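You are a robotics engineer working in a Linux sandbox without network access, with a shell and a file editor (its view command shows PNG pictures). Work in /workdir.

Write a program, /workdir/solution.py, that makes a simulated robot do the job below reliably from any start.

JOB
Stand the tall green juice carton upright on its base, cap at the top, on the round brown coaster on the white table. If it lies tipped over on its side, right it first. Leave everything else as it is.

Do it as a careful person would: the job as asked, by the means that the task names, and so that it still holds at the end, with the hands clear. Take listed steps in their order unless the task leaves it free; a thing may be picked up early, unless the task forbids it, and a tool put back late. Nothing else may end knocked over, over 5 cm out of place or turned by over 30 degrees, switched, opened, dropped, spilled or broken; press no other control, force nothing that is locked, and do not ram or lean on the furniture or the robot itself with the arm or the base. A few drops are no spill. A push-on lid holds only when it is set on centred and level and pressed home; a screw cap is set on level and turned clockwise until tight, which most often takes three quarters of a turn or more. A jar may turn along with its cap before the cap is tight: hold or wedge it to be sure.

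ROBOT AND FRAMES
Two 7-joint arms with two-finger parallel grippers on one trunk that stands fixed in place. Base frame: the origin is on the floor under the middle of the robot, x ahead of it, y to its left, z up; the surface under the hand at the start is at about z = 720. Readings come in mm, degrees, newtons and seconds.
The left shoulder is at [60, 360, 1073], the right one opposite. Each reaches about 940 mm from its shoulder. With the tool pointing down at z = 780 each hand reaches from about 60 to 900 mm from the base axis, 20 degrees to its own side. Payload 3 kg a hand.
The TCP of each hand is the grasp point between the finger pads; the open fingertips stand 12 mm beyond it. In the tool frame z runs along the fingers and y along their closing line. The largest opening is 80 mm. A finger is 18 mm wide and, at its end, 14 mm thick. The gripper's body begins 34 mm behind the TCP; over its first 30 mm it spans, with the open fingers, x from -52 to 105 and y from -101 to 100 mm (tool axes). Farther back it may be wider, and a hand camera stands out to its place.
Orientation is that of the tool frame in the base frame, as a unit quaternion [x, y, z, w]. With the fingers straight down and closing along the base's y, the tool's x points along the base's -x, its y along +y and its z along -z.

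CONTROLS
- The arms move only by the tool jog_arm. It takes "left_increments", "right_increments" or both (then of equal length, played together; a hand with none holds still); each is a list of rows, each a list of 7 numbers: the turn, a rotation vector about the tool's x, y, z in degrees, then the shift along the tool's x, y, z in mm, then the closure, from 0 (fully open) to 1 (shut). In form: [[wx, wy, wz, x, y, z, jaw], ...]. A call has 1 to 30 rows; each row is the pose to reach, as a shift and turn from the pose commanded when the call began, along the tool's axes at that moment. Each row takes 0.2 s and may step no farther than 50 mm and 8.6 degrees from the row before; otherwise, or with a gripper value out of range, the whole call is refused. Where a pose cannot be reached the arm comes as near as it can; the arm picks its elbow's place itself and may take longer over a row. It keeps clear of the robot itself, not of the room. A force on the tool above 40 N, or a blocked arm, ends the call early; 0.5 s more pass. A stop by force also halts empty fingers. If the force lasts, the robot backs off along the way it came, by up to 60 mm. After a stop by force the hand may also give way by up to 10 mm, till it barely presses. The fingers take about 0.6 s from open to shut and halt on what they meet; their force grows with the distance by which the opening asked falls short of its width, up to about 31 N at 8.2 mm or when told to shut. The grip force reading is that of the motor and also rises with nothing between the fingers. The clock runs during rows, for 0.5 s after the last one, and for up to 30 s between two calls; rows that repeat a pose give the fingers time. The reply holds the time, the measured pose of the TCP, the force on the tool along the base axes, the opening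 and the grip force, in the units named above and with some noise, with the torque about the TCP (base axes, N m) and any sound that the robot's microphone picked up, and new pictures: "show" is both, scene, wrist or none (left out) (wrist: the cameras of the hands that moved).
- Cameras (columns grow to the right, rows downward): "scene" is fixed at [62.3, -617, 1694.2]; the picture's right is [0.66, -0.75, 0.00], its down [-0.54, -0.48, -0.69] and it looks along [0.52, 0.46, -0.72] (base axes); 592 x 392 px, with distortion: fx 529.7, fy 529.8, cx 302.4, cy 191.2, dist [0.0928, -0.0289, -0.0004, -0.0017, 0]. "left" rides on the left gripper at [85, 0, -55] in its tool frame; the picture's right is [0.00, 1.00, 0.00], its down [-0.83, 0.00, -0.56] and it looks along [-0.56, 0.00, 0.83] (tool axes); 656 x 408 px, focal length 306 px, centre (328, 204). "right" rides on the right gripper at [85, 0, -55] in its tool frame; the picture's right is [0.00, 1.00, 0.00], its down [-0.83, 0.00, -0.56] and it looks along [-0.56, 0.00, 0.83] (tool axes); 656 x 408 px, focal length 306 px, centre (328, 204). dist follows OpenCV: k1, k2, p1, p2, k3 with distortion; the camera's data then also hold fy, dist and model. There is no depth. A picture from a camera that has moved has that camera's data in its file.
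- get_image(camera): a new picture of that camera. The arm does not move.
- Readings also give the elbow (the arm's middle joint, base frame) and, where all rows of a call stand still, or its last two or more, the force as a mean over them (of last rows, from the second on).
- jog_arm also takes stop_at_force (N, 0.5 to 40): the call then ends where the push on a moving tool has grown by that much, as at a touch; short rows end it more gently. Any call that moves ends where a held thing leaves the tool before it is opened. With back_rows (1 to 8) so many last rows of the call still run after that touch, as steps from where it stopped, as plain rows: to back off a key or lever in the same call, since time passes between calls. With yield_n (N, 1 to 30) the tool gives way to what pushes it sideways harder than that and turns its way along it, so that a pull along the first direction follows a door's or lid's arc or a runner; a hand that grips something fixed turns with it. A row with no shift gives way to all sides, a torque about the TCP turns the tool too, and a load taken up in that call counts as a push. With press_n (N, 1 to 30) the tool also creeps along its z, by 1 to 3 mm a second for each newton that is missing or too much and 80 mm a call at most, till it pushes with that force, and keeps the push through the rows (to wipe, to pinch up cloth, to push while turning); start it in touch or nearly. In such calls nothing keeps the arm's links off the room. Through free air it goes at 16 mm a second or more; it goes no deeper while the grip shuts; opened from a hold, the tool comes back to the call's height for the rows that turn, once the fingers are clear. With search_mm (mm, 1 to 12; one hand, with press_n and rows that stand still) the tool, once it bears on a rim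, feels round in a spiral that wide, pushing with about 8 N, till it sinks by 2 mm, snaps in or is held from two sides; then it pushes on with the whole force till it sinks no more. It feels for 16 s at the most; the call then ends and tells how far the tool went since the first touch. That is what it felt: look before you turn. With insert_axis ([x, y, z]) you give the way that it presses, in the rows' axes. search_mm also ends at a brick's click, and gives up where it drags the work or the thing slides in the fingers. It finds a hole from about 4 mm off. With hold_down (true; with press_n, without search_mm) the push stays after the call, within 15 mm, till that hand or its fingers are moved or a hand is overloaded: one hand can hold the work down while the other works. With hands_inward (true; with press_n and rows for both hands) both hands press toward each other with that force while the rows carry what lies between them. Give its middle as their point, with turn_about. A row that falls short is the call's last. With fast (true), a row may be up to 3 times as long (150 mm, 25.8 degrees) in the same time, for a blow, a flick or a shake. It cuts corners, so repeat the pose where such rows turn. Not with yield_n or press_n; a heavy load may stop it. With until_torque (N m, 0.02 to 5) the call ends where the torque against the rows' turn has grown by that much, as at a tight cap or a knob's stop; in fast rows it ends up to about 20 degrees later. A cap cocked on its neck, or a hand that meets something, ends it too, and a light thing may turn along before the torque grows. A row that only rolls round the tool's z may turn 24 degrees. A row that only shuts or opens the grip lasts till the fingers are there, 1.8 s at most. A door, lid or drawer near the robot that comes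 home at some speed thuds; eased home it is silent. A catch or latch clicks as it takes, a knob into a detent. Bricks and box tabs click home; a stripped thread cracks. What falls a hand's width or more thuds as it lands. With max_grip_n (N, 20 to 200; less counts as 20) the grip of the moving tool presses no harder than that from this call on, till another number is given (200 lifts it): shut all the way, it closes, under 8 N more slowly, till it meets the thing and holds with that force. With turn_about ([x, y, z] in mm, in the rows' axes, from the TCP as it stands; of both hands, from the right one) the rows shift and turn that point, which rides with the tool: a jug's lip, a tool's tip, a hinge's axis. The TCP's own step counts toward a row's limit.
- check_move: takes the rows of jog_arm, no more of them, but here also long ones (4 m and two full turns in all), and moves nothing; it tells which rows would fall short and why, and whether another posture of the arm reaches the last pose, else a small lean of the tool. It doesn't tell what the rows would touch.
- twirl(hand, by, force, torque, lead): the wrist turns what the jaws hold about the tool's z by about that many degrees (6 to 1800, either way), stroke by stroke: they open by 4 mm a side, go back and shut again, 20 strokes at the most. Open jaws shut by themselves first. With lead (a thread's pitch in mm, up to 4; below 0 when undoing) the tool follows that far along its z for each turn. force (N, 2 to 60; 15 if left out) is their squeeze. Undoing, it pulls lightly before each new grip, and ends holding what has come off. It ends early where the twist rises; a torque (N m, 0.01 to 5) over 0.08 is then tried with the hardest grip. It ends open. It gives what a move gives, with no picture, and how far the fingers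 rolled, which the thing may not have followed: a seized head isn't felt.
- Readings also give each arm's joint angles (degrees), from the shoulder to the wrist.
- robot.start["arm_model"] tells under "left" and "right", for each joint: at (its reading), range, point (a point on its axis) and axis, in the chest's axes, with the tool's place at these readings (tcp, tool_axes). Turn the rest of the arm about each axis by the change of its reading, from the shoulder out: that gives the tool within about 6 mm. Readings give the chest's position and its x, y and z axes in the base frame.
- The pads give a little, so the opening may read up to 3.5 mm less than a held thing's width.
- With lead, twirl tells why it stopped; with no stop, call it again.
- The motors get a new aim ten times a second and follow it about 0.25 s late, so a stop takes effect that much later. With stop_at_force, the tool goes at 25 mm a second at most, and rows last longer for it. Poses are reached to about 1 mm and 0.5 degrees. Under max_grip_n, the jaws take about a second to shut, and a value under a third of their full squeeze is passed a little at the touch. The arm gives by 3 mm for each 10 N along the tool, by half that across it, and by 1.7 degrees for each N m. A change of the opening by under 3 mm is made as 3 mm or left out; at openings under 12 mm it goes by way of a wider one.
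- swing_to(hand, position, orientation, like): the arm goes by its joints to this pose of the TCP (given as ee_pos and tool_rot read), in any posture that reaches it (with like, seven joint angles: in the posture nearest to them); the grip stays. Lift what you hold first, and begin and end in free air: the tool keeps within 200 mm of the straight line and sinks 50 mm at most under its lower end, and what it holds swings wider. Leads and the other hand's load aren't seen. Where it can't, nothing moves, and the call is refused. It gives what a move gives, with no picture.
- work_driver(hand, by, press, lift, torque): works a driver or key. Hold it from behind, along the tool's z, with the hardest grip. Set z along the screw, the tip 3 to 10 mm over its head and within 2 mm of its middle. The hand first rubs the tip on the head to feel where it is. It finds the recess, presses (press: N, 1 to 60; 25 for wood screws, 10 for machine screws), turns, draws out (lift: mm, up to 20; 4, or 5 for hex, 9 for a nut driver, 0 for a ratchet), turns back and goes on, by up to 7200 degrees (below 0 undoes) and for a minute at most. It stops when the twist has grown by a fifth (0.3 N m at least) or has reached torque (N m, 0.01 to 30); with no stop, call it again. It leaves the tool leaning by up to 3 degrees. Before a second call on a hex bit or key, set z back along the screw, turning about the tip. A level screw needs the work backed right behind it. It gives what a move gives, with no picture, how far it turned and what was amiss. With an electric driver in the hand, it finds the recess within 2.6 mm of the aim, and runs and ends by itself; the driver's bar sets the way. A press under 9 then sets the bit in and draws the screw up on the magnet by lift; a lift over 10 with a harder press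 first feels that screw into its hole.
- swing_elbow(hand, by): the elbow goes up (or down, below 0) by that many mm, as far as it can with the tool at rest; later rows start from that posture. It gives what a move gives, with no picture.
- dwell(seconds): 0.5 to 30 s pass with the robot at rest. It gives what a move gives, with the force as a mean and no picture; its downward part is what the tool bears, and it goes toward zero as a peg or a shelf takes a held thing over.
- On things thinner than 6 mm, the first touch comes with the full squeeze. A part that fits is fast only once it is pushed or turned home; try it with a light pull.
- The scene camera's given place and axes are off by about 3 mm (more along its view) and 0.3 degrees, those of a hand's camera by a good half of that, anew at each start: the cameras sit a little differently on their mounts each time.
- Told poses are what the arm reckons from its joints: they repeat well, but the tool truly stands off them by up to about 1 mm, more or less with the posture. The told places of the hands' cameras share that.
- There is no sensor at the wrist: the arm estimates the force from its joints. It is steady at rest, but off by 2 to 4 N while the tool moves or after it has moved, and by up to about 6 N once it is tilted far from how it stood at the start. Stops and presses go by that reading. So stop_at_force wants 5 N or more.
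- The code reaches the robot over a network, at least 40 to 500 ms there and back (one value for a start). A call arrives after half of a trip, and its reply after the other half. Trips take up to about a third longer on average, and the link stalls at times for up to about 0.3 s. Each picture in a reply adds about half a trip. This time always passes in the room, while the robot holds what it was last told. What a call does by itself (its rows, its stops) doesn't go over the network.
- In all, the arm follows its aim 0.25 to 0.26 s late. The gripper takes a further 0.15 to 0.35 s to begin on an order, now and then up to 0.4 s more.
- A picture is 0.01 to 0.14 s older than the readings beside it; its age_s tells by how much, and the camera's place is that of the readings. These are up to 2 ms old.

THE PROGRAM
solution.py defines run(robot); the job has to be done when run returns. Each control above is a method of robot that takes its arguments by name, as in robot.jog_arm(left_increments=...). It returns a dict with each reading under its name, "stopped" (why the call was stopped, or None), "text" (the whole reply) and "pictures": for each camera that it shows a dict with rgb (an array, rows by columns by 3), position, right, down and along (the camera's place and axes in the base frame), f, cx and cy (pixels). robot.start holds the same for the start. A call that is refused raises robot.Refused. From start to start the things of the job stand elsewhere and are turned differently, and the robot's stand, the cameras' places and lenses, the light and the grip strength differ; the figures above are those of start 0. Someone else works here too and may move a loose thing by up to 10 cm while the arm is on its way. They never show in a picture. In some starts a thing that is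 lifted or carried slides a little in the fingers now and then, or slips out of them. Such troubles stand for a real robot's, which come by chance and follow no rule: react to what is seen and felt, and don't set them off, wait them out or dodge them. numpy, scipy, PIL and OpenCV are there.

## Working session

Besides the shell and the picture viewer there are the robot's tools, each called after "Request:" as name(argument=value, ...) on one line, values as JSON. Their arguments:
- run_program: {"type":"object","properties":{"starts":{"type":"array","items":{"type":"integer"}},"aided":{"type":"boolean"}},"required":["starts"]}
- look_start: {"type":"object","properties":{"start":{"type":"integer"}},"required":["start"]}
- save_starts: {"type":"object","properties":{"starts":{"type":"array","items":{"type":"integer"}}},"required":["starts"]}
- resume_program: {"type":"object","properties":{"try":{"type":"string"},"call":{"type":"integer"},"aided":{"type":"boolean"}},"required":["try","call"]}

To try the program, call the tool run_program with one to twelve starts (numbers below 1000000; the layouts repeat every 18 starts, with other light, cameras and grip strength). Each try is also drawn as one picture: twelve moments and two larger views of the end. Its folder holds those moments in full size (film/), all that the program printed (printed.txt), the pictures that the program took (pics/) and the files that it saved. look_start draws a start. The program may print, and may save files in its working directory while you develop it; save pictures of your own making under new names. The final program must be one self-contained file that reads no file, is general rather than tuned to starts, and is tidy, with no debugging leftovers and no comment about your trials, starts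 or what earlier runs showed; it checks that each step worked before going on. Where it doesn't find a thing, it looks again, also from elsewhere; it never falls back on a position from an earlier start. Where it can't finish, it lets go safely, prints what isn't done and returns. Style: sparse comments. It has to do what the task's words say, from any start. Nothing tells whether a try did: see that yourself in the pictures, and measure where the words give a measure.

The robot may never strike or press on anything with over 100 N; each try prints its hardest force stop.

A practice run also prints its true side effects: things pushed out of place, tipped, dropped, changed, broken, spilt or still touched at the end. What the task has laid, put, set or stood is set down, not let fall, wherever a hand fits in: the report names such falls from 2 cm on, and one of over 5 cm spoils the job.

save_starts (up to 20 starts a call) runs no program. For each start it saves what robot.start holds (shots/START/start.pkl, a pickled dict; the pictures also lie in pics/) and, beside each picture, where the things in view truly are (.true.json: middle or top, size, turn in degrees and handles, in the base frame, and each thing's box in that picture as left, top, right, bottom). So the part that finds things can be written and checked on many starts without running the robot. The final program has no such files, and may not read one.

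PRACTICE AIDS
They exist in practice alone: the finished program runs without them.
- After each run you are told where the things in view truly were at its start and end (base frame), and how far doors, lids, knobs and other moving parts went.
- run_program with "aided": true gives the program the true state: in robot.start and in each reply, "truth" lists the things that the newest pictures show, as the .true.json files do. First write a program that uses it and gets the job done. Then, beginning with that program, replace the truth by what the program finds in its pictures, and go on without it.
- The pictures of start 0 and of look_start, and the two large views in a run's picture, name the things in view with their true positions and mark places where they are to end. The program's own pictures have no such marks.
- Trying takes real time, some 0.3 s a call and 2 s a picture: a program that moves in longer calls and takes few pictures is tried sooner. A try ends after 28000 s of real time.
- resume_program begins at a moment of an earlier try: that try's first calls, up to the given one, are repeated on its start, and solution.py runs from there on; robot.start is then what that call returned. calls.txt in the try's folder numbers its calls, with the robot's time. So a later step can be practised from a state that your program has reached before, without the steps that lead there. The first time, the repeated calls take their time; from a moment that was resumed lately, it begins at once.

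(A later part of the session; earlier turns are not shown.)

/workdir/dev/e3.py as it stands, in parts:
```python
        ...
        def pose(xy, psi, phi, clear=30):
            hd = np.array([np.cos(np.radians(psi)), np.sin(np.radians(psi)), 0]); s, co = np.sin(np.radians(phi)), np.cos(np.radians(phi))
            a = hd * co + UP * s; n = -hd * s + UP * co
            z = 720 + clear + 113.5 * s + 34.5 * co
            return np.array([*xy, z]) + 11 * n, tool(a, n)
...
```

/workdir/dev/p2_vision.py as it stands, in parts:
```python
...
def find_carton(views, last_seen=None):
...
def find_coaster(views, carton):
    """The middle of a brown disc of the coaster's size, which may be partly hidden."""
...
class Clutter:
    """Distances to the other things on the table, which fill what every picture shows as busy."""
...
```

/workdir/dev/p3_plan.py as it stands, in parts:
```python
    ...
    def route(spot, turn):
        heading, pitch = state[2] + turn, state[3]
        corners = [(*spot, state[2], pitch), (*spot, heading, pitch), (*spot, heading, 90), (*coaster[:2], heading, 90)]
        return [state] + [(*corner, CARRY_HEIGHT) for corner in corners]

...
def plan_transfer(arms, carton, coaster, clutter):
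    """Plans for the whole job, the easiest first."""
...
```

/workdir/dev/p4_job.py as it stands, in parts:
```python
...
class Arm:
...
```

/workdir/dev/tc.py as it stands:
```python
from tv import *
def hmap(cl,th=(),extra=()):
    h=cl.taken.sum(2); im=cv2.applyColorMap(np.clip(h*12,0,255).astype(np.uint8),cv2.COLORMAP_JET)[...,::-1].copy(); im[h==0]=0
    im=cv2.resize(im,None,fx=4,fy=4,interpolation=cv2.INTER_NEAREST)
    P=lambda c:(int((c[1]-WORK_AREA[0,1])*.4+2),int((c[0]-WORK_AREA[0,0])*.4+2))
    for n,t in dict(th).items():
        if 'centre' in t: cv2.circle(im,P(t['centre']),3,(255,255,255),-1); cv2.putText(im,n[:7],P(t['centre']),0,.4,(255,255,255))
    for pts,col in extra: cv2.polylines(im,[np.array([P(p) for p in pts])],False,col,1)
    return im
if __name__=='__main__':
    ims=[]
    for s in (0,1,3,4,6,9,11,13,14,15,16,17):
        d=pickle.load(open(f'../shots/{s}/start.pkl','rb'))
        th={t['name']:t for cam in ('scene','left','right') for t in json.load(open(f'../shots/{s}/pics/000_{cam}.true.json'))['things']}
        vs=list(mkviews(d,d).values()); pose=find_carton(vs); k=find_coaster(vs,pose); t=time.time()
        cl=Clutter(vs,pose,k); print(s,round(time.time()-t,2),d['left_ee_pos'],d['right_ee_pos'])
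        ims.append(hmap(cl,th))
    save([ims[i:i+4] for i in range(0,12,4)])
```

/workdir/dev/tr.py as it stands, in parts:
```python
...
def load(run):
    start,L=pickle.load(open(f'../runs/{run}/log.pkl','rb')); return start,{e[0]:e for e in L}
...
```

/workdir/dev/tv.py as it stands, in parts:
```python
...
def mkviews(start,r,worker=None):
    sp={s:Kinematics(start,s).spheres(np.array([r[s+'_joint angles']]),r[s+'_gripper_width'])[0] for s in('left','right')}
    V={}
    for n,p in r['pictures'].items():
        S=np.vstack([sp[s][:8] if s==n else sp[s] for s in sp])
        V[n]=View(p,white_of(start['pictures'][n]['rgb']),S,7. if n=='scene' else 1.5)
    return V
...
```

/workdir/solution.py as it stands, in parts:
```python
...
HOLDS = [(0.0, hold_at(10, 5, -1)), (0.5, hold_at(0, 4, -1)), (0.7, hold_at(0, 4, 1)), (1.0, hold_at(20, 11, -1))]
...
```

```bash
cd /workdir/dev && cat p4_job.py; cat tail.py; cat mk.sh; cat tp.py
```

```text
# ---------------------------------------------------------------- motion

FREE, LOADED, CAREFUL, FEELING = (35.0, 7.5), (12.0, 5.0), (6.0, 2.0), (1.0, 1.0)
GRIP_FORCE = 22


class Setback(Exception):
    """A step did not work."""


class Arm:
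    def __init__(self, robot, side):
        self.robot, self.side = robot, side
        self.kinematics = Kinematics(robot.start, side)
        self.jaw, self.camera_offset = 0.0, 0.0
        self.read(robot.start)
        self.home, self.home_joints = raised(self.pose), self.joints

    def read(self, reply):
        def reading(name):
            return np.array(reply[f"{self.side}_{name}"], float)

        self.pose = Pose(reading("ee_pos"), Rotation.from_quat(reading("tool_rot")).as_matrix())
        self.joints, self.width, self.force = reading("joint angles"), reading("gripper_width"), reading("wrist_force")

    def spheres(self):
        return self.kinematics.spheres(self.joints, self.width)

    def rows(self, poses):
        steps = self.pose.inverse() @ stacked(poses)
        rows = np.c_[rotation_vector(steps.R), steps.p, np.full(len(poses), self.jaw)]
        return {f"{self.side}_increments": rows.tolist()}

    def jog(self, poses, **options):
        reply = self.robot.jog_arm(**self.rows(poses), **options)
        self.read(reply)
        return reply["stopped"]

    def can_reach(self, poses):
        return "fall short" not in self.robot.check_move(**self.rows(poses))["text"]

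    def attempt(self, waypoints, pace, **options):
        """Moves through the waypoints and tells what kept the hand from the last one, if anything."""
        while waypoints:
            poses = [self.pose]
            for waypoint in waypoints:
                steps = int((poses[-1].gap(waypoint) / pace).max() + 0.9)
                poses += between(poses[-1], waypoint, steps) if steps else []
            now, waypoints = poses[1:31], poses[31:]
            stopped = now and self.jog(now, **options)
            if stopped or (now and (self.pose.gap(now[-1]) > (10, 5)).any()):
                return stopped or f"the {self.side} hand fell short"
        return None

    def follow(self, waypoints, pace, **options):
        trouble = self.attempt(waypoints, pace, **options)
        if trouble:
            raise Setback(trouble)

    def set_jaw(self, jaw):
        self.jaw = jaw
        self.jog([self.pose] * 4, max_grip_n=GRIP_FORCE)

    def grips_carton(self):
        return self.jaw > 0 and abs(self.width - 2 * HALF_EDGE - 1) < 7

    def back_off(self):
        clear = self.pose.shifted(-RETREAT * self.pose.R[:, 2])
        self.attempt([clear], LOADED)
        self.attempt([clear.shifted(60 * UP - 40 * clear.R[:, 2])], FREE)

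    def go_home(self):
        start = raised(self.pose)
        ways = [[start] + way for way in ways_round(start, self.home, 10)]
        postures, costs = rehearse(self, self.joints, stacked(map(stacked, ways)))
        self.attempt(ways[np.argmin(costs + np.abs(postures[:, -1] - self.home_joints).max(1) / 30)], FREE)
        if np.abs(self.joints - self.home_joints).max() > 35 and self.pose.p[2] > SAFE_HEIGHT - 30:
            orientation = Rotation.from_matrix(self.home.R).as_quat()
            with suppress(self.robot.Refused):
                self.read(self.robot.swing_to(hand=self.side, position=self.home.p.tolist(),
                                              orientation=orientation.tolist(), like=self.home_joints.tolist()))


# ---------------------------------------------------------------- the job

ATTEMPTS, TOLERANCE, HOVER_HEIGHT = 10, 14.0, COASTER_HEIGHT + 14


class Job:
    def __init__(self, robot):
        self.robot = robot
        self.arms = [Arm(robot, "left"), Arm(robot, "right")]
        self.white = {name: white_of(picture["rgb"]) for name, picture in robot.start["pictures"].items()}
        self.views, self.carton, self.coaster = {}, None, None
        self.arm, self.hold, self.state = None, None, None
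        self.regrips = 0

    def other(self, arm):
        return self.arms[arm is self.arms[0]]

    def look(self, show="wrist"):
        left, right = (arm.rows([arm.pose]) for arm in self.arms)
        reply = self.robot.jog_arm(**left, **right, show=show)
        for arm in self.arms:
            arm.read(reply)
        self.views = {}
        for name, picture in reply["pictures"].items():
            spheres = [arm.spheres()[:FINGER_SPHERES if arm.side == name else None] for arm in self.arms]
            self.views[name] = View(picture, self.white[name], np.vstack(spheres), 7.0 if name == "scene" else 1.5)
        for arm in self.arms:
            self.views[arm.side].origin += arm.camera_offset * arm.pose.R[:, 1]
        return list(self.views.values())

    def watch(self, arm, target, other_postures):
        arm.attempt(plan_watching(arm, target, self.other(arm), other_postures), FREE)

    def survey(self):
        """Finds carton and coaster, from further viewpoints if need be."""
        middle = np.r_[WORK_AREA.mean(0), TABLE]
        viewpoints = [(arm, middle + [ahead, side * aside, 0])
                      for ahead, aside in ((0, 50), (170, 130), (-170, 130), (50, 380))
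                      for arm, side in zip(self.arms, (1, -1))]
        carton = coaster = None
        for arm, target in [(None, None)] + viewpoints:
            if arm:
                self.watch(arm, target, self.other(arm).joints[None])
            views = self.look("both")
            carton = find_carton(views, self.carton) or carton
            found = find_coaster(views, carton)
            coaster = coaster if found is None else found
            if carton and coaster is None and self.covers_coaster(carton):
                coaster = self.coaster
            if carton and coaster is not None:
                self.carton, self.coaster = carton, coaster
                return
        raise Setback("the carton is not found" if carton is None else "the coaster is not found")

    def covers_coaster(self, carton):
        if self.coaster is None or is_upright(carton):
            return False
        return (np.abs(carton.inverse().place(self.coaster[None])) < [60, 60, HALF_LENGTH]).all()

    def is_done(self):
        base = self.carton.p - HALF_LENGTH * self.carton.R[:, 2]
        return self.carton.R[2, 2] > np.cos(np.radians(5)) and np.linalg.norm(base[:2] - self.coaster[:2]) < TOLERANCE

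    def clutter(self):
        return Clutter(list(self.views.values()), self.carton, self.coaster)

    def choose(self, plans):
        """The easiest plan that the arm confirms, with the other hand placed to watch it."""
        for plan in plans[:15]:
            self.watch(self.other(plan.arm), self.coaster, plan.postures)
            if plan.arm.can_reach(plan.approach + plan.path[:-3:2] + plan.path[-3:]):
                return plan
        raise Setback("the carton or the coaster is out of reach")

    def track(self, allowed):
        """Fits the resting carton anew, which must still be about where it was."""
        carton = best_fit(list(self.views.values()), [self.carton])
        if carton is None or (carton.gap(self.carton) > allowed).any():
            raise Setback("the carton is not where it was")
        self.carton = carton

    def reach_round(self, plan):
        """Brings the open fingers round the carton, with a look at each step."""
        arm = self.arm = plan.arm
        self.carton = plan.approach[-1] @ plan.hold.inverse()
        arm.follow(plan.approach[:-2], FREE)
        self.look()
        view = self.views[arm.side]
        correction = np.clip(camera_offset(view, arm.pose), -6, 6)
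        arm.camera_offset += correction
        view.origin += correction * arm.pose.R[:, 1]
        self.track((25, 12))
        arm.follow([(self.carton @ plan.hold).shifted(NEAR_GAP * self.carton.R[:, 0])], LOADED, stop_at_force=12)
        self.look()
        self.track((12, 6))
        grasp = self.carton @ plan.hold
        arm.attempt([grasp.shifted(NEAR_GAP * self.carton.R[:, 0]), grasp], CAREFUL, stop_at_force=10)
        if arm.pose.gap(grasp)[0] > 7:
            raise Setback("the fingers do not get round the carton")
        self.look()
        self.track((10, 6))

    def pick_up(self, plan):
        """Grips and lifts; gives the hold as seen before the lift."""
        self.hold, self.state = plan.hold, np.r_[self.carton.p[:2], plan.route[0, 2:]]
        self.arm.set_jaw(1.0)
        self.check_hold()
        self.arm.follow([self.arm.pose.shifted(CARRY_HEIGHT * UP)], CAREFUL)
        return self.hold

    def check_hold(self):
        """Sees how the carton now sits in the fingers; tells whether it and the coaster were seen."""
        views, tool = self.look(), self.arm.pose
        if not self.arm.grips_carton():
            raise Setback("the carton is not in the fingers")
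        guesses = [(tool @ self.hold.inverse()).shifted(-slide * UP) for slide in (0, 14, 28)]
        guesses += [tool @ Pose(np.zeros(3), rotation([0, pivot, 0])) @ self.hold.inverse() for pivot in (-12, 12)]
        carton = best_fit(views, guesses, HELD)
        if carton:
            seen, midplane = carton.inverse() @ tool, np.array([1, 0, 1])
            self.hold = Pose(seen.p * midplane, frame(seen.R[:, 0] * midplane, seen.R[:, 2] * midplane))
        self.carton = tool @ self.hold.inverse()
        coaster = find_coaster(views, self.carton)
        self.coaster = self.coaster if coaster is None else coaster
        return carton is not None and coaster is not None

    def path_to(self, state):
        return listed(carried(np.linspace(self.state, state, 5)) @ self.hold)

    def carry(self, plan, first_hold):
        """Takes the carton to just over the coaster in short legs, with a look after each."""
        corners, corrections = list(plan.route[1:]), 0
        for _ in range(80):
            seen = self.check_hold()
            slide, pivot = self.hold.p[0] - first_hold.p[0], self.hold.gap(first_hold)[1]
            if self.state[3] < 45 and (slide > 6 + 2 * self.regrips or pivot > 12 + 2 * self.regrips):
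                self.regrips += 1
                raise Setback("the carton has shifted in the fingers")
            if np.linalg.norm(self.coaster[:2] - plan.route[-1, :2]) > 15:
                self.look("both")
                plan = self.choose(plan_carry(self.arm, self.arm.joints, self.hold, self.state, self.coaster, self.clutter()))
                corners, corrections = list(plan.route[1:]), 0
                continue
            while corners and np.abs(corners[0] - self.state).max() < 1:
                corners.pop(0)
            if corners:
                shift = 50 if self.state[3] > 0 else 80
                legs = np.ceil(np.abs((corners[0] - self.state) / [shift, shift, 70, 31, 50]).max())
                state, pace = self.state + (corners[0] - self.state) / legs, LOADED
            else:
                state, pace = np.r_[self.coaster[:2], self.state[2], 90, HOVER_HEIGHT], CAREFUL
                corrections += 1
                if corrections > 4 or (seen and (self.carton.gap(carried(state)) < (4, 1.5)).all()):
                    return
            self.arm.follow(self.path_to(state), pace)
            self.state = state
        raise Setback("the carton does not get to the coaster")

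    def lower(self):
        """Lowers the carton until something takes its weight."""
        arm = self.arm
        load, room = arm.force[2], lowest(arm.pose @ self.hold.inverse()) - TABLE
        arm.attempt([arm.pose.shifted(-(room + 10) * UP)], FEELING, stop_at_force=8)
        for _ in range(6):
            if arm.force[2] > min(load + 6, -2) or not arm.grips_carton():
                break
            arm.jog([arm.pose.shifted(-0.8 * UP)])

    def set_down(self):
        self.lower()
        self.check_hold()
        if lowest(self.carton) > self.coaster[2] + 8:
            raise Setback("the carton does not come to rest on the coaster")
        self.arm.set_jaw(0.0)
        self.arm.back_off()
        self.arm = None

    def let_go(self):
        """Puts down what is held, lying or standing, and takes the hand away."""
        arm = self.arm
        if arm is None:
            return
        arm.set_jaw(arm.jaw)
        if arm.grips_carton() and 0 < self.state[3] < 90:
            arm.attempt(self.path_to(np.r_[self.state[:3], 90.0 * (self.state[3] > 45), CARRY_HEIGHT]), LOADED)
        if arm.grips_carton():
            self.lower()
        if arm.width > 50:
            arm.set_jaw(0.0)
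        arm.back_off()
        arm.set_jaw(0.0)
        arm.go_home()
        self.arm = None

    def transfer(self):
        plan = self.choose(plan_transfer(self.arms, self.carton, self.coaster, self.clutter()))
        self.reach_round(plan)
        self.carry(plan, self.pick_up(plan))
        self.set_down()


def run(robot):
    job = Job(robot)
    for attempts_left in range(ATTEMPTS, -1, -1):
        try:
            job.survey()
            if job.is_done():
                print("The carton stands on the coaster.")
                return
            if attempts_left:
                job.transfer()
        except (Setback, robot.Refused) as trouble:
            print(f"Setback: {trouble}")
            job.let_go()
    print("Not done: the carton does not stand on the coaster.")


# ---- development recorder
import pickle, time, traceback
_run, _LOG, _TH = run, [], {}
_TXT = open('txt.txt', 'w')
np.set_printoptions(suppress=True, precision=1, linewidth=250)
def out(*a): print(*a, file=_TXT, flush=True)
def _truth():
    if 'juice carton' not in _TH or 'lid' not in _TH: return None
    c = np.array(_TH['juice carton']['centre']); a = unit(np.array(_TH['lid']['centre']) - c)
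    return c - 5.5 * a, a
def _err(pose):
    t = _truth()
    if t is None or pose is None: return ''
    return f'ERR {pose.p - t[0]} {np.degrees(np.arccos(np.clip(pose.R[:, 2] @ t[1], -1, 1))):.1f} true {t[0]} {(100*t[1]).round()}'
class _Robot:
    def __init__(s, r): s.r, s.start, s.Refused, s.n = r, r.start, r.Refused, 0; s.note(r.start)
    def note(s, r):
        for t in r.get('truth', []):
            if 'centre' in t:
                if t['name'] in _TH and t['name'] == 'coaster' and np.linalg.norm(np.subtract(t['centre'], _TH[t['name']]['centre'])) > 4: out('  !! MOVED', t['name'], _TH[t['name']]['centre'], t['centre'])
                _TH[t['name']] = t
    def __getattr__(s, name):
        def call(**kw):
            r = getattr(s.r, name)(**kw); s.n += 1; s.note(r)
            if name == 'check_move': out(f'  #{s.n} check:', r['text'][:200].replace('\n', ' ')); return r
            if 'show' not in kw:
                side = kw.get('hand') or ('left' if 'left_increments' in kw else 'right')
                out(f"  #{s.n} t{r['time_s']:.0f} {side[0]} {name[:5]}{len(kw.get(side + '_increments', []))}", np.round(r[side + '_ee_pos']), 'q', np.round(r[side + '_joint angles']).astype(int), 'w', r[side + '_gripper_width'], 'F', r[side + '_wrist_force'], (r['stopped'] or '')[:90], *[l for l in r['text'].split('\n') if 'sound' in l or 'hear' in l])
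            else: s.last = r
            return r
        return call
def _wrap(name, after):
    f = getattr(Job, name)
    def g(self, *a, **k):
        res = f(self, *a, **k); after(self, res); return res
    setattr(Job, name, g)
def _keep(j, tag, pose): _LOG.append((tag, j.robot.last, pose and tuple(pose), dict(_TH), [a.camera_offset for a in j.arms]))
_fc, _fits, _last = fit_carton, [], None
def fit_carton(*a):
    f = _fc(*a); _fits.append(f); return f
_bf = best_fit
def best_fit(*a, **k):
    global _last
    _fits.clear(); p = _bf(*a, **k)
    _last = next((f for f in _fits if f.pose is p), None) or (None, 'NONE', [f[1:] for f in _fits])
    return p
def _hold(h): return f'd{h.p[0]:.1f} s{h.p[2]:.1f} lean{np.degrees(np.arctan2(-h.R[2, 2], -h.R[0, 2])):.1f}'
_wrap('look', lambda j, r: _keep(j, j.robot.n, None))
_wrap('survey', lambda j, r: out('SURVEY', j.carton.p, (100 * j.carton.R[:, 2]).round(), _last and _last[1:], _err(j.carton), 'coaster', j.coaster[:2], _TH.get('coaster', {}).get('centre')))
_wrap('choose', lambda j, p: out('PLAN', p.arm.side, _hold(p.hold), 'cam', p.hold.R[2, 0].round(), 'cost %.1f' % p.cost, p.route[1, :2], 'head', p.route[0, 2].round(), p.route[-1, 2].round()))
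_wrap('track', lambda j, r: out('TRACK', j.carton.p, 'roll', j.carton.R[:2, 0] * 57.3, _last[1:], 'off %.1f' % j.arm.camera_offset, _err(j.carton)))
_wrap('check_hold', lambda j, r: out('HOLD', j.state.round(), _hold(j.hold), _last and _last[1:], r, j.coaster[:2], _err(j.carton)))
def run(robot):
    r = _Robot(robot)
    try:
        _run(r)
    except Exception:
        traceback.print_exc(); out(traceback.format_exc())
    finally:
        pickle.dump((robot.start, _LOG), open('log.pkl', 'wb'))
cd /workdir/dev
cat p1_geometry.py p2_vision.py p3_plan.py p4_job.py > ../solution.py
[ "$1" = final ] || cat tail.py >> ../solution.py
python3 -m py_compile ../solution.py; rm -rf ../__pycache__
from tc import *
class Fake:
    def __init__(s,d): s.start=d
ims=[]
for s in map(int,sys.argv[1:]):
    d=pickle.load(open(f'../shots/{s}/start.pkl','rb'))
    th={t['name']:t for cam in ('scene','left','right') for t in json.load(open(f'../shots/{s}/pics/000_{cam}.true.json'))['things']}
    vs=list(mkviews(d,d).values()); pose=find_carton(vs); k=find_coaster(vs,pose); t=time.time()
    arms=[Arm(Fake(d),x) for x in('left','right')]
    cl=Clutter(vs,pose,k); plans=plan_transfer(arms,pose,k,cl); p=plans[0]
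    o=arms[p.arm is arms[0]]; target=(pose.p+2*k)/3*[1,1,0]+(TABLE+80)*UP
    w=plan_watching(o,k,p.arm,p.postures); sp=p.arm.kinematics.spheres(p.postures[-4:]).reshape(-1,4); vis=gap_between(np.c_[np.linspace((w[-1]@CAMERA_MOUNT).p,k,20),np.zeros(20)],sp)
    print(s,'%.1fs'%(time.time()-t),pose.p[:2].round(),k[:2],p.arm.side,[i for i,h in enumerate(HOLDS) if h[1] is p.hold],'cost %.1f'%p.cost,'spot',p.route[1,:2]-k[:2],'head %.0f'%p.route[-1,2],'q6min %.0f q4min %.0f'%(p.postures[:,5].min(),p.postures[:,3].min()),'watch',w[-1].p.round(),'%.0f vis %.0f'%(heading_of(w[-1]),vis))
    c=carried(stations(p.route[None]))
    ims.append(hmap(cl,{n:th[n] for n in('coaster','tumbler') if n in th},[(c.place(np.array([[0,0,z]]))[0,:,0],col) for z,col in((-109,(255,255,255)),(128,(0,255,0)))]+[([x.p-250*x.R[:,2] for x in p.path],(255,0,255)),([x.p for x in w],(255,255,0))]))
while len(ims)%4: ims.append(ims[0]*0)
save([ims[i:i+4] for i in range(0,min(12,len(ims)),4)])
```

```bash
cd /workdir/dev && cat tc.py | head -40; cat > tq.py <<'E'
from tc import *
class Fake:
    def __init__(s,d): s.start=d
for s in map(int,sys.argv[1:]):
    d=pickle.load(open(f'../shots/{s}/start.pkl','rb'))
    vs=list(mkviews(d,d).values()); pose=find_carton(vs); k=find_coaster(vs,pose); t=time.time()
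    arms=[Arm(Fake(d),x) for x in('left','right')]
    cl=Clutter(vs,pose,k); plans=plan_transfer(arms,pose,k,cl)
    line=f'{s} {pose.p[:2].round()} {k[:2]}'
    for i,h in enumerate(HOLDS):
        p=next((p for p in plans if p.hold is h[1]),None)
        if p: line+=f' | {i}{p.arm.side[0]} c{p.cost-h[0]:.1f} h{p.route[-1,2]:.0f} q4 {p.postures[:,3].min():.0f} q6 {p.postures[:,5].min():.0f}'
    print(line)
E
python3 tq.py $(seq 0 17)
```

```text
from tv import *
def hmap(cl,th=(),extra=()):
    h=cl.taken.sum(2); im=cv2.applyColorMap(np.clip(h*12,0,255).astype(np.uint8),cv2.COLORMAP_JET)[...,::-1].copy(); im[h==0]=0
    im=cv2.resize(im,None,fx=4,fy=4,interpolation=cv2.INTER_NEAREST)
    P=lambda c:(int((c[1]-WORK_AREA[0,1])*.4+2),int((c[0]-WORK_AREA[0,0])*.4+2))
    for n,t in dict(th).items():
        if 'centre' in t: cv2.circle(im,P(t['centre']),3,(255,255,255),-1); cv2.putText(im,n[:7],P(t['centre']),0,.4,(255,255,255))
    for pts,col in extra: cv2.polylines(im,[np.array([P(p) for p in pts])],False,col,1)
    return im
if __name__=='__main__':
    ims=[]
    for s in (0,1,3,4,6,9,11,13,14,15,16,17):
        d=pickle.load(open(f'../shots/{s}/start.pkl','rb'))
        th={t['name']:t for cam in ('scene','left','right') for t in json.load(open(f'../shots/{s}/pics/000_{cam}.true.json'))['things']}
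        vs=list(mkviews(d,d).values()); pose=find_carton(vs); k=find_coaster(vs,pose); t=time.time()
        cl=Clutter(vs,pose,k); print(s,round(time.time()-t,2),d['left_ee_pos'],d['right_ee_pos'])
        ims.append(hmap(cl,th))
    save([ims[i:i+4] for i in range(0,12,4)])
0 [810. -71.] [602.  14.] | 0r c4.2 h120 q4 45 q6 29 | 1r c6.7 h120 q4 27 q6 36 | 2r c1.9 h-30 q4 27 q6 34 | 3r c4.9 h120 q4 52 q6 24
1 [ 810. -122.] [ 722. -200.] | 0r c3.6 h90 q4 58 q6 26 | 1r c6.8 h105 q4 49 q6 41 | 2r c1.3 h-75 q4 52 q6 38 | 3r c3.3 h75 q4 55 q6 18
2 [ 711. -120.] [572. -44.] | 0r c1.6 h105 q4 93 q6 21 | 1r c9.2 h105 q4 90 q6 30 | 2r c0.6 h-60 q4 76 q6 26 | 3r c1.1 h105 q4 95 q6 20
3 [ 756. -121.] [ 638. -190.] | 0r c3.3 h120 q4 64 q6 25 | 1r c5.5 h120 q4 53 q6 29 | 2r c0.6 h-75 q4 76 q6 24 | 3r c2.3 h90 q4 82 q6 25
4 [760. -72.] [532. -54.] | 0r c2.7 h105 q4 72 q6 22 | 1r c6.7 h135 q4 68 q6 26 | 2r c1.2 h-270 q4 67 q6 27 | 3r c1.4 h105 q4 75 q6 20
5 [758. -70.] [638.  -4.] | 0r c5.2 h119 q4 70 q6 21 | 1r c7.2 h119 q4 62 q6 29 | 2r c1.6 h-61 q4 39 q6 34 | 3r c4.0 h89 q4 77 q6 14
6 [760. -71.] [ 522. -104.] | 0r c1.2 h104 q4 72 q6 21 | 1r c3.0 h104 q4 67 q6 22 | 2r c0.9 h-271 q4 67 q6 26 | 3r c1.7 h104 q4 75 q6 20
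7 [ 709. -120.] [ 484. -120.] | 0r c1.3 h105 q4 94 q6 17 | 1r c5.6 h105 q4 91 q6 21 | 2r c0.6 h-60 q4 91 q6 23 | 3r c1.3 h105 q4 95 q6 16
8 [758. -69.] [552. -66.] | 0r c2.4 h90 q4 75 q6 17 | 1r c6.1 h105 q4 70 q6 37 | 2r c2.3 h-270 q4 70 q6 30 | 3r c1.4 h105 q4 72 q6 29
9 [ 768. -179.] [ 724. -208.] | 0r c5.0 h105 q4 57 q6 44 | 1r c10.1 h90 q4 73 q6 47 | 2r c1.9 h-45 q4 73 q6 39 | 3r c2.6 h105 q4 66 q6 22
10 [708. -72.] [538.  -8.] | 0r c3.4 h120 q4 76 q6 33 | 1l c4.7 h-105 q4 46 q6 16 | 2r c1.4 h-60 q4 70 q6 39 | 3r c2.4 h135 q4 54 q6 31
11 [ 809. -119.] [ 578. -152.] | 0r c2.0 h106 q4 58 q6 25 | 1r c3.2 h106 q4 52 q6 25 | 2r c1.1 h-269 q4 52 q6 30 | 3r c1.2 h91 q4 61 q6 25
12 [ 761. -122.] [ 666. -116.] | 0r c1.5 h105 q4 78 q6 31 | 1r c5.7 h105 q4 75 q6 40 | 2r c0.7 h-60 q4 75 q6 37 | 3r c0.8 h120 q4 63 q6 30
13 [810. -69.] [620. -18.] | 0r c1.4 h105 q4 45 q6 30 | 1r c7.2 h120 q4 27 q6 36 | 2r c2.1 h-270 q4 27 q6 33 | 3r c0.9 h105 q4 52 q6 25
14 [ 760. -119.] [ 672. -180.] | 0r c4.3 h105 q4 79 q6 29 | 1r c6.5 h105 q4 74 q6 33 | 2r c1.0 h-60 q4 75 q6 36 | 3r c2.3 h120 q4 54 q6 31
15 [ 711. -121.] [ 552. -120.] | 0r c4.3 h90 q4 94 q6 16 | 1r c6.9 h135 q4 51 q6 34 | 2r c2.4 h-90 q4 39 q6 20 | 3r c2.3 h90 q4 95 q6 16
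16 [707. -72.] [ 488. -122.] | 0r c4.3 h104 q4 90 q6 15 | 1l c3.7 h-121 q4 48 q6 34 | 2r c1.7 h-91 q4 60 q6 29 | 3r c3.0 h104 q4 92 q6 20
17 [ 760. -120.] [608. -38.] | 0r c2.3 h105 q4 77 q6 30 | 1r c6.5 h120 q4 73 q6 35 | 2r c2.8 h-285 q4 73 q6 31 | 3r c2.0 h105 q4 79 q6 29
```

```bash
cd /workdir && sh dev/mk.sh && ls -la && ls tries 2>/dev/null | tail -5
```

```text
total 76
drwxr-xr-x  7 agent agent  4096 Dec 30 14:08 .
drwxr-xr-x 22 root  root   4096 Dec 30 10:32 ..
drwxr-xr-x  2 agent agent  4096 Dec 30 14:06 dev
drwxr-xr-x  2 agent agent  4096 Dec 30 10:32 pics
drwxr-xr-x 22 agent agent  4096 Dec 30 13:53 runs
drwxr-xr-x 20 agent agent  4096 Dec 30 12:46 shots
-rw-r--r--  1 agent agent 46779 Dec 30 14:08 solution.py
drwxr-xr-x  3 agent agent  4096 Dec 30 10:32 start0
```

Request:
run_program(starts=[0,1,2,3,5,16], aided=true)

```text
start 0: the program ran to its end; ended at 79 s after 37 calls; force stops 0; side effects: none; picture: runs/008_start0/film.png
truly, at the start (base frame, mm): juice carton middle [810.0, -75.0, 754.0], turned 98.0 degrees; coaster middle [602.0, 15.0, 723.0], turned 157.0 degrees; lid middle [810.0, -190.0, 754.0], turned 98.0 degrees; tumbler middle [810.0, 115.0, 766.0], turned -90.0 degrees; short bendy straw middle [820.0, -284.0, 723.0], turned 6.0 degrees; short bendy straw middle [820.0, -262.0, 723.0], turned 3.0 degrees; short bendy straw middle [820.0, -240.0, 723.0], turned 0.0 degrees
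truly, at the end (base frame, mm): juice carton middle [601.0, 16.0, 842.0], turned -30.0 degrees; coaster middle [602.0, 15.0, 723.0], turned 157.0 degrees; lid middle [601.0, 16.0, 957.0], turned -30.0 degrees; tumbler middle [810.0, 115.0, 766.0], turned -90.0 degrees; near loop of the green cup middle [942.0, 180.0, 793.0], turned to 0.0 degrees (shut 0.0, open 160.0); far loop of the green cup middle [1010.0, 115.0, 793.0], turned to 0.0 degrees (shut 0.0, open 160.0); green straw cup middle [984.0, 149.0, 772.0], turned -90.0 degrees
truly, parts that move: near loop of the green cup turns from 0 (shut) to 160 (open) degrees: 0 at the start, 0 to 0 on the way, 0 at the end; far loop of the green cup turns from 0 (shut) to 160 (open) degrees: 0 at the start, 0 to 0 on the way, 0 at the end
The carton stands on the coaster.

start 1: the program ran to its end; ended at 270 s after 141 calls; force stops 0; side effects: none; picture: runs/008_start1/film.png
truly, at the start (base frame, mm): juice carton middle [810.0, -125.0, 754.0], turned 98.0 degrees; coaster middle [721.0, -198.0, 723.0], turned -109.0 degrees; lid middle [810.0, -240.0, 754.0], turned 98.0 degrees; short bendy straw middle [820.0, -334.0, 723.0], turned 6.0 degrees; short bendy straw middle [820.0, -312.0, 723.0], turned 3.0 degrees; short bendy straw middle [820.0, -290.0, 723.0], turned 0.0 degrees; tumbler middle [810.0, 65.0, 766.0], turned -90.0 degrees
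truly, at the end (base frame, mm): juice carton middle [729.0, -198.0, 842.0], turned -30.0 degrees; coaster middle [727.0, -198.0, 723.0], turned -109.0 degrees; lid middle [729.0, -198.0, 957.0], turned -30.0 degrees; tumbler middle [810.0, 65.0, 766.0], turned -90.0 degrees; short bendy straw middle [820.0, -290.0, 723.0], turned 0.0 degrees; short bendy straw middle [820.0, -312.0, 723.0], turned 3.0 degrees; short bendy straw middle [820.0, -334.0, 723.0], turned 6.0 degrees; far loop of the green cup middle [1010.0, 65.0, 793.0], turned to 0.0 degrees (shut 0.0, open 160.0); green straw cup middle [984.0, 99.0, 772.0], turned -90.0 degrees
truly, parts that move: near loop of the green cup turns from 0 (shut) to 160 (open) degrees: 0 at the start, 0 to 0 on the way, 0 at the end; far loop of the green cup turns from 0 (shut) to 160 (open) degrees: 0 at the start, 0 to 0 on the way, 0 at the end
Setback: the carton has shifted in the fingers
Setback: the carton has shifted in the fingers
Setback: the carton has shifted in the fingers
The carton stands on the coaster.

start 2: the program ran to its end; ended at 76 s after 39 calls; force stops 0; side effects: none; picture: runs/008_start2/film.png
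truly, at the start (base frame, mm): juice carton middle [710.0, -125.0, 754.0], turned 98.0 degrees; coaster middle [571.0, -44.0, 723.0], turned 150.0 degrees; tumbler middle [710.0, 65.0, 766.0], turned -90.0 degrees; near loop of the green cup middle [842.0, 131.0, 793.0], turned to 0.0 degrees (shut 0.0, open 160.0); lid middle [710.0, -240.0, 754.0], turned 98.0 degrees; green straw cup middle [884.0, 99.0, 772.0], turned -90.0 degrees; far loop of the green cup middle [910.0, 65.0, 793.0], turned to 0.0 degrees (shut 0.0, open 160.0); short bendy straw middle [720.0, -290.0, 723.0], turned 0.0 degrees; short bendy straw middle [720.0, -312.0, 723.0], turned 3.0 degrees; short bendy straw middle [720.0, -334.0, 723.0], turned 6.0 degrees; straw bag middle [854.0, 282.0, 731.0]
truly, at the end (base frame, mm): juice carton middle [569.0, -41.0, 842.0], turned -60.0 degrees; coaster middle [571.0, -44.0, 723.0], turned 150.0 degrees; lid middle [569.0, -41.0, 957.0], turned -60.0 degrees; tumbler middle [710.0, 65.0, 766.0], turned -90.0 degrees; far loop of the green cup middle [910.0, 65.0, 793.0], turned to 0.0 degrees (shut 0.0, open 160.0); green straw cup middle [884.0, 99.0, 772.0], turned -90.0 degrees; straw bag middle [854.0, 282.0, 731.0]
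truly, parts that move: near loop of the green cup turns from 0 (shut) to 160 (open) degrees: 0 at the start, 0 to 0 on the way, 0 at the end; far loop of the green cup turns from 0 (shut) to 160 (open) degrees: 0 at the start, 0 to 0 on the way, 0 at the end
The carton stands on the coaster.

start 3: the program ran to its end; ended at 264 s after 121 calls; force stops 0; side effects: none; picture: runs/008_start3/film.png
truly, at the start (base frame, mm): juice carton middle [760.0, -125.0, 754.0], turned 98.0 degrees; coaster middle [641.0, -192.0, 723.0], turned 79.0 degrees; lid middle [760.0, -240.0, 754.0], turned 98.0 degrees; short bendy straw middle [770.0, -334.0, 723.0], turned 6.0 degrees; short bendy straw middle [770.0, -312.0, 723.0], turned 3.0 degrees; short bendy straw middle [770.0, -290.0, 723.0], turned 0.0 degrees
truly, at the end (base frame, mm): juice carton middle [566.0, -133.0, 842.0], turned 102.0 degrees; coaster middle [564.0, -135.0, 723.0], turned 79.0 degrees; lid middle [566.0, -133.0, 957.0], turned 102.0 degrees; short bendy straw middle [770.0, -290.0, 723.0], turned 0.0 degrees; short bendy straw middle [770.0, -312.0, 723.0], turned 3.0 degrees; short bendy straw middle [770.0, -334.0, 723.0], turned 6.0 degrees; tumbler middle [760.0, 65.0, 766.0], turned -90.0 degrees; near loop of the green cup middle [892.0, 131.0, 793.0], turned to 0.0 degrees (shut 0.0, open 160.0)
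truly, parts that move: near loop of the green cup turns from 0 (shut) to 160 (open) degrees: 0 at the start, 0 to 0 on the way, 0 at the end; far loop of the green cup turns from 0 (shut) to 160 (open) degrees: 0 at the start, 0 to 0 on the way, 0 at the end
Setback: the carton has shifted in the fingers
Setback: the carton has shifted in the fingers
Setback: stopped in row 9 (right hand): the held thing left the tool; the commanded pose is now the measured one
The carton stands on the coaster.

start 5: the program ran to its end; ended at 90 s after 41 calls; force stops 0; side effects: none; picture: runs/008_start5/film.png
truly, at the start (base frame, mm): juice carton middle [760.0, -75.0, 754.0], turned 98.0 degrees; coaster middle [639.0, -4.0, 723.0], turned -5.0 degrees; lid middle [760.0, -190.0, 754.0], turned 98.0 degrees; short bendy straw middle [770.0, -284.0, 723.0], turned 6.0 degrees; short bendy straw middle [770.0, -262.0, 723.0], turned 3.0 degrees; short bendy straw middle [770.0, -240.0, 723.0], turned 0.0 degrees; tumbler middle [760.0, 115.0, 766.0], turned -90.0 degrees; near loop of the green cup middle [892.0, 181.0, 793.0], turned to 0.0 degrees (shut 0.0, open 160.0); straw bag middle [904.0, 332.0, 731.0]; green straw cup middle [934.0, 149.0, 772.0], turned -90.0 degrees
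truly, at the end (base frame, mm): juice carton middle [639.0, -2.0, 842.0], turned -60.0 degrees; coaster middle [639.0, -4.0, 723.0], turned -5.0 degrees; lid middle [639.0, -2.0, 957.0], turned -60.0 degrees; tumbler middle [760.0, 115.0, 766.0], turned -90.0 degrees; near loop of the green cup middle [892.0, 181.0, 793.0], turned to 0.0 degrees (shut 0.0, open 160.0); green straw cup middle [934.0, 149.0, 772.0], turned -90.0 degrees; straw bag middle [904.0, 332.0, 731.0]
truly, parts that move: near loop of the green cup turns from 0 (shut) to 160 (open) degrees: 0 at the start, 0 to 0 on the way, 0 at the end
The carton stands on the coaster.

start 16: the program ran to its end; ended at 312 s after 134 calls; force stops 0; side effects: none; picture: runs/008_start16/film.png
truly, at the start (base frame, mm): juice carton middle [710.0, -75.0, 754.0], turned 98.0 degrees; coaster middle [491.0, -121.0, 723.0], turned -46.0 degrees; tumbler middle [710.0, 115.0, 766.0], turned -90.0 degrees; lid middle [710.0, -190.0, 754.0], turned 98.0 degrees; short bendy straw middle [720.0, -284.0, 723.0], turned 6.0 degrees; short bendy straw middle [720.0, -262.0, 723.0], turned 3.0 degrees; short bendy straw middle [720.0, -240.0, 723.0], turned 0.0 degrees; near loop of the green cup middle [842.0, 181.0, 793.0], turned to 0.0 degrees (shut 0.0, open 160.0); green straw cup middle [884.0, 149.0, 772.0], turned -90.0 degrees; far loop of the green cup middle [910.0, 115.0, 793.0], turned to 0.0 degrees (shut 0.0, open 160.0)
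truly, at the end (base frame, mm): juice carton middle [495.0, -126.0, 842.0], turned -105.0 degrees; coaster middle [491.0, -121.0, 723.0], turned -46.0 degrees; lid middle [495.0, -126.0, 957.0], turned -105.0 degrees; tumbler middle [710.0, 115.0, 766.0], turned -90.0 degrees; short bendy straw middle [720.0, -240.0, 723.0], turned 0.0 degrees; short bendy straw middle [720.0, -262.0, 723.0], turned 3.0 degrees; short bendy straw middle [720.0, -284.0, 723.0], turned 6.0 degrees; green straw cup middle [884.0, 149.0, 772.0], turned -90.0 degrees
truly, parts that move: near loop of the green cup turns from 0 (shut) to 160 (open) degrees: 0 at the start, 0 to 0 on the way, 0 at the end; far loop of the green cup turns from 0 (shut) to 160 (open) degrees: 0 at the start, 0 to 0 on the way, 0 at the end
Setback: the carton has shifted in the fingers
Setback: stopped in row 8 (left hand): the held thing left the tool; the commanded pose is now the measured one
Setback: stopped in row 5 (left hand): the held thing left the tool; the commanded pose is now the measured one
Setback: the carton has shifted in the fingers
Setback: stopped in row 5 (left hand): the held thing left the tool; the commanded pose is now the measured one
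The carton stands on the coaster.
```

```bash
cd /workdir/runs; ls 008_start1; grep -v '^  #' 008_start1/txt.txt | cut -c1-170
```

```text
calls.txt
film
film.png
log.pkl
pics
printed.txt
solution.py
txt.txt
SURVEY [ 809.7 -121.8  754.9] [  -1. -100.   -0.] (117, 15) ERR [-0.3 -2.3  0.9] 0.4 true [ 810.  -119.5  754. ] [   0. -100.    0.] coaster [ 722. -200.] [721.0, -198.0,
PLAN right d4.0 s12.5 lean0.0 cam 1.0 cost 2.8 [ 572. -200.] head -90.0 -75.0
TRACK [ 810.1 -120.8  755.4] roll [-0.7  0.8] (98, 2) off 1.1 ERR [ 0.1 -1.3  1.4] 0.8 true [ 810.  -119.5  754. ] [   0. -100.    0.]
TRACK [ 809.7 -122.9  755.9] roll [1.8 0.1] (56, 6) off 1.1 ERR [-0.3 -3.4  1.9] 0.1 true [ 810.  -119.5  754. ] [   0. -100.    0.]
TRACK [ 810.7 -126.3  755.6] roll [-0.6 -0.7] (36, 2) off 1.1 ERR [ 0.7 -6.8  1.6] 1.4 true [ 810.  -119.5  754. ] [   0. -100.    0.]
HOLD [ 811. -126.  -90.    0.   30.] d5.4 s7.9 lean-0.8 (39, 2) True [ 722. -198.] ERR [ 0.1 -8.   0.8] 0.6 true [ 810.  -119.5  754. ] [   0. -100.    0.]
HOLD [ 811. -126.  -90.    0.   30.] d6.6 s16.9 lean-0.7 (42, 1) True [ 722. -198.] ERR [0.3 0.6 0. ] 0.1 true [ 809.  -118.5  783. ] [   0. -100.   -1.]
HOLD [ 731. -151.  -90.    0.   30.] d7.0 s18.4 lean10.8 (24, 5) False [ 722. -198.] ERR [ 0.2  0.9 -0.6] 3.0 true [ 731.  -152.7  780.7] [ -1. -97.  24.]
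HOLD [ 652. -175.  -90.    0.   30.] d18.7 s15.8 lean10.3 (19, 4) True [ 722. -198.] ERR [  0.3  -1.3 -10.6] 6.9 true [ 651.  -176.5  782.4] [  0. -99.  11.]
SURVEY [ 651.3 -175.9  753.2] [  -1. -100.    0.] (87, 12) ERR [-0.7 -0.4 -0.8] 0.4 true [ 652.  -175.5  754. ] [   0. -100.    0.] coaster [ 726. -198.] [727.0, -198.0, 
PLAN right d4.0 s12.5 lean0.0 cam 1.0 cost 2.7 [ 576. -198.] head -90.0 -15.0
TRACK [ 651.9 -176.2  754.2] roll [0.2 0.8] (64, 0) off -0.2 ERR [-0.1 -0.7  0.2] 0.8 true [ 652.  -175.5  754. ] [   0. -100.    0.]
TRACK [ 652.3 -174.1  755.2] roll [-0.1  0.1] (47, 4) off -0.2 ERR [0.3 1.4 1.2] 0.3 true [ 652.  -175.5  754. ] [   0. -100.    0.]
TRACK [ 652.2 -173.6  755.4] roll [-0.8 -0.5] (30, 0) off -0.2 ERR [0.2 1.9 1.4] 0.6 true [ 652.  -175.5  754. ] [   0. -100.    0.]
HOLD [ 652. -174.  -90.    0.   30.] d5.0 s12.2 lean-0.3 (28, 0) True [ 728. -198.] ERR [0.3 1.2 0.6] 0.6 true [ 652.  -175.5  754. ] [   0. -100.    0.]
HOLD [ 652. -174.  -90.    0.   30.] d5.5 s12.1 lean0.0 (25, 3) True [ 726. -198.] ERR [0.  1.2 0.1] 0.2 true [ 652.  -175.5  784. ] [  -1. -100.    0.]
HOLD [ 576. -198.  -90.    0.   30.] d5.7 s12.0 lean0.2 (32, 6) True [ 728. -198.] ERR [ 0.2  1.2 -0.2] 0.3 true [ 576.  -199.5  784. ] [   0. -100.    0.]
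HOLD [ 576. -198.  -53.    0.   30.] d5.1 s12.9 lean-0.3 (31, 6) True [ 726. -198.] ERR [-1.2  1.5  0.4] 0.5 true [ 576.7 -198.6  784. ] [ 60. -80.   0.]
HOLD [ 576. -198.  -15.    0.   30.] d5.6 s10.8 lean0.3 (49, 9) True [ 728. -198.] ERR [ 0.4 -0.3 -0.8] 0.6 true [ 577.7 -198.6  784. ] [ 97. -26.   0.]
HOLD [ 576. -198.  -15.   30.   30.] d4.5 s13.1 lean14.1 (35, 5) True [ 728. -198.] ERR [-0.3 -0.4 -0.8] 0.1 true [ 576.2 -197.9  834.2] [ 70. -19.  69.]
SURVEY [ 576.  -199.7  754.4] [ 97. -26.   1.] (127, 30) ERR [-0.6 -1.2 -2.5] 0.8 true [ 576.7 -198.6  756.9] [ 97. -26.   3.] coaster [ 726. -198.] [727.0, -198.0, 723.0
PLAN right d4.0 s12.5 lean0.0 cam 1.0 cost 4.3 [ 776.  -111.4] head -15.0 -30.0
TRACK [ 578.1 -197.9  758.2] roll [-1.9 -0.4] (68, 9) off 0.3 ERR [1.5 0.7 1.3] 0.3 true [ 576.7 -198.6  756.9] [ 97. -26.   3.]
TRACK [ 577.5 -198.1  758.3] roll [-1.7 -0.7] (58, 10) off 0.3 ERR [0.8 0.4 1.4] 0.1 true [ 576.7 -198.6  756.9] [ 97. -26.   3.]
TRACK [ 577.4 -198.   757.9] roll [-1.7 -0. ] (45, 9) off 0.3 ERR [0.7 0.5 1. ] 0.2 true [ 576.7 -198.6  756.9] [ 97. -26.   3.]
HOLD [ 577. -198.  -15.    0.   30.] d9.0 s13.4 lean-1.7 (45, 8) True [ 728. -198.] ERR [-0.5  0.1 -3.1] 1.7 true [ 576.7 -198.6  756.9] [ 97. -26.   3.]
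HOLD [ 577. -198.  -15.    0.   30.] d5.5 s12.4 lean-0.2 (49, 7) True [ 728. -198.] ERR [-0.2  0.4 -0.5] 0.2 true [ 577.7 -199.6  786.9] [ 96. -26.   2.]
HOLD [ 644. -169.  -15.    0.   30.] d5.3 s11.9 lean-0.2 (43, 16) True [ 726. -198.] ERR [ 1.3 -0.8  0.5] 0.5 true [ 642.7 -168.6  784. ] [ 97. -25.   1.]
HOLD [ 710. -140.  -15.    0.   30.] d5.5 s11.8 lean0.0 (39, 22) False [ 726. -198.] ERR [ 0.6 -0.1 -0.5] 0.2 true [ 709.7 -139.6  784. ] [ 96. -26.   0.]
HOLD [ 776. -111.  -15.    0.   30.] d5.3 s11.5 lean-0.2 (41, 9) False [ 726. -198.] ERR [ 0.8 -0.3  0.3] 0.1 true [ 775.7 -111.6  784. ] [ 96. -26.   0.]
HOLD [ 776. -111.  -30.    0.   30.] d5.3 s12.3 lean-0.3 (25, 6) False [ 726. -198.] ERR [ 0.4  0.2 -0.2] 0.3 true [ 774.2 -111.3  784. ] [ 87. -50.  -1.]
HOLD [ 776. -111.  -30.   30.   30.] d4.2 s13.8 lean15.3 (21, 4) False [ 726. -198.] ERR [ 0.6 -0.1  0.9] 0.6 true [ 776.7 -112.   832.1] [ 61. -36.  71.]
SURVEY [ 774.9 -112.1  754.8] [ 86. -50.   0.] (105, 20) ERR [1.7 0.1 0.8] 0.2 true [ 773.3 -112.2  754. ] [ 86. -51.   0.] coaster [ 728. -198.] [727.0, -198.0, 723.0]
PLAN right d4.0 s12.5 lean0.0 cam 1.0 cost 6.4 [ 578. -198.] head -30.0 -30.0
TRACK [ 774.7 -111.6  755.5] roll [-1.3 -0.7] (68, 9) off 0.0 ERR [1.5 0.7 1.5] 0.7 true [ 773.3 -112.2  754. ] [ 86. -51.   0.]
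TRACK [ 773.6 -110.9  755.7] roll [-1.  -1.5] (52, 8) off 0.0 ERR [0.3 1.4 1.7] 0.1 true [ 773.3 -112.2  754. ] [ 86. -51.   0.]
TRACK [ 773.6 -111.8  755.2] roll [-0.3 -0.9] (25, 6) off 0.0 ERR [0.3 0.4 1.2] 0.2 true [ 773.3 -112.2  754. ] [ 86. -51.   0.]
HOLD [ 774. -112.  -30.    0.   30.] d5.2 s12.2 lean-0.8 (26, 6) True [ 722. -204.] ERR [ 0.8 -0.3  0.7] 0.6 true [ 773.3 -111.2  754. ] [ 86. -51.   0.]
HOLD [ 774. -112.  -30.    0.   30.] d6.1 s12.8 lean-0.4 (27, 8) False [ 722. -204.] ERR [0.7 0.3 0.5] 0.3 true [ 773.3 -111.2  783. ] [ 86. -51.   0.]
HOLD [ 708. -141.  -30.    0.   30.] d6.5 s12.6 lean-0.6 (43, 15) False [ 722. -204.] ERR [ 0.3 -0.4 -0.5] 0.2 true [ 708.3 -140.2  785. ] [ 86. -51.  -1.]
HOLD [ 643. -169.  -30.    0.   30.] d6.8 s12.6 lean-0.3 (45, 12) True [ 726. -198.] ERR [ 0.6 -0.1  0.3] 0.3 true [ 642.2 -169.2  783. ] [ 86. -50.   1.]
HOLD [ 578. -198.  -30.    0.   30.] d6.5 s12.9 lean-0.5 (44, 11) True [ 728. -198.] ERR [-0.5  0.2 -0.3] 0.2 true [ 578.2 -198.3  784. ] [ 87. -50.   0.]
HOLD [ 578. -198.  -30.   30.   30.] d4.6 s15.9 lean16.7 (29, 10) True [ 728. -198.] ERR [-0.8  1.3 -0.5] 0.1 true [ 579.8 -199.1  833. ] [ 59. -34.  73.]
HOLD [ 578. -198.  -30.   60.   30.] d5.7 s16.7 lean19.3 (29, 4) True [ 728. -198.] ERR [-1.1  0.6  0.6] 0.4 true [ 579.8 -199.7  861.1] [ 39. -24.  89.]
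HOLD [ 578. -198.  -30.   90.   30.] d6.2 s16.1 lean18.9 (35, 5) True [ 728. -198.] ERR [-0.4 -0.2  0.6] 0.8 true [ 579.  -198.   860.5] [ -1.   0. 100.]
HOLD [ 628. -198.  -30.   90.   30.] d5.9 s16.1 lean18.7 (33, 5) True [ 728. -198.] ERR [-0.4  0.8  0.6] 0.8 true [ 628.  -199.   860.5] [  0.   1. 100.]
HOLD [ 678. -198.  -30.   90.   30.] d5.7 s14.8 lean19.2 (33, 3) True [ 728. -198.] ERR [-0.6  0.9  1.4] 0.4 true [ 678.1 -199.   861.5] [ -2.   1. 100.]
HOLD [ 728. -198.  -30.   90.   30.] d5.5 s14.4 lean19.4 (33, 2) True [ 728. -198.] ERR [-0.1  0.4  2. ] 0.3 true [ 728.  -198.   859.5] [  0.   0. 100.]
HOLD [ 728. -198.  -30.   90.   20.] d5.6 s13.9 lean19.7 (32, 2) True [ 728. -198.] ERR [-0.1  1.   3.3] 0.5 true [ 729.  -199.   848.5] [  1.   0. 100.]
HOLD [ 728. -198.  -30.   90.   20.] d5.8 s14.4 lean19.5 (33, 2) False [ 728. -198.] ERR [-0.6  0.4  1.7] 0.3 true [ 729.  -198.   837.5] [  0.   0. 100.]
SURVEY [ 728.8 -196.6  839.4] [ -0.  -1. 100.] (134, 4) ERR [-0.2  1.4  2.9] 0.4 true [ 729.  -198.   836.5] [  0.   0. 100.] coaster [ 728. -198.] [727.0, -198.0, 723.0]
```

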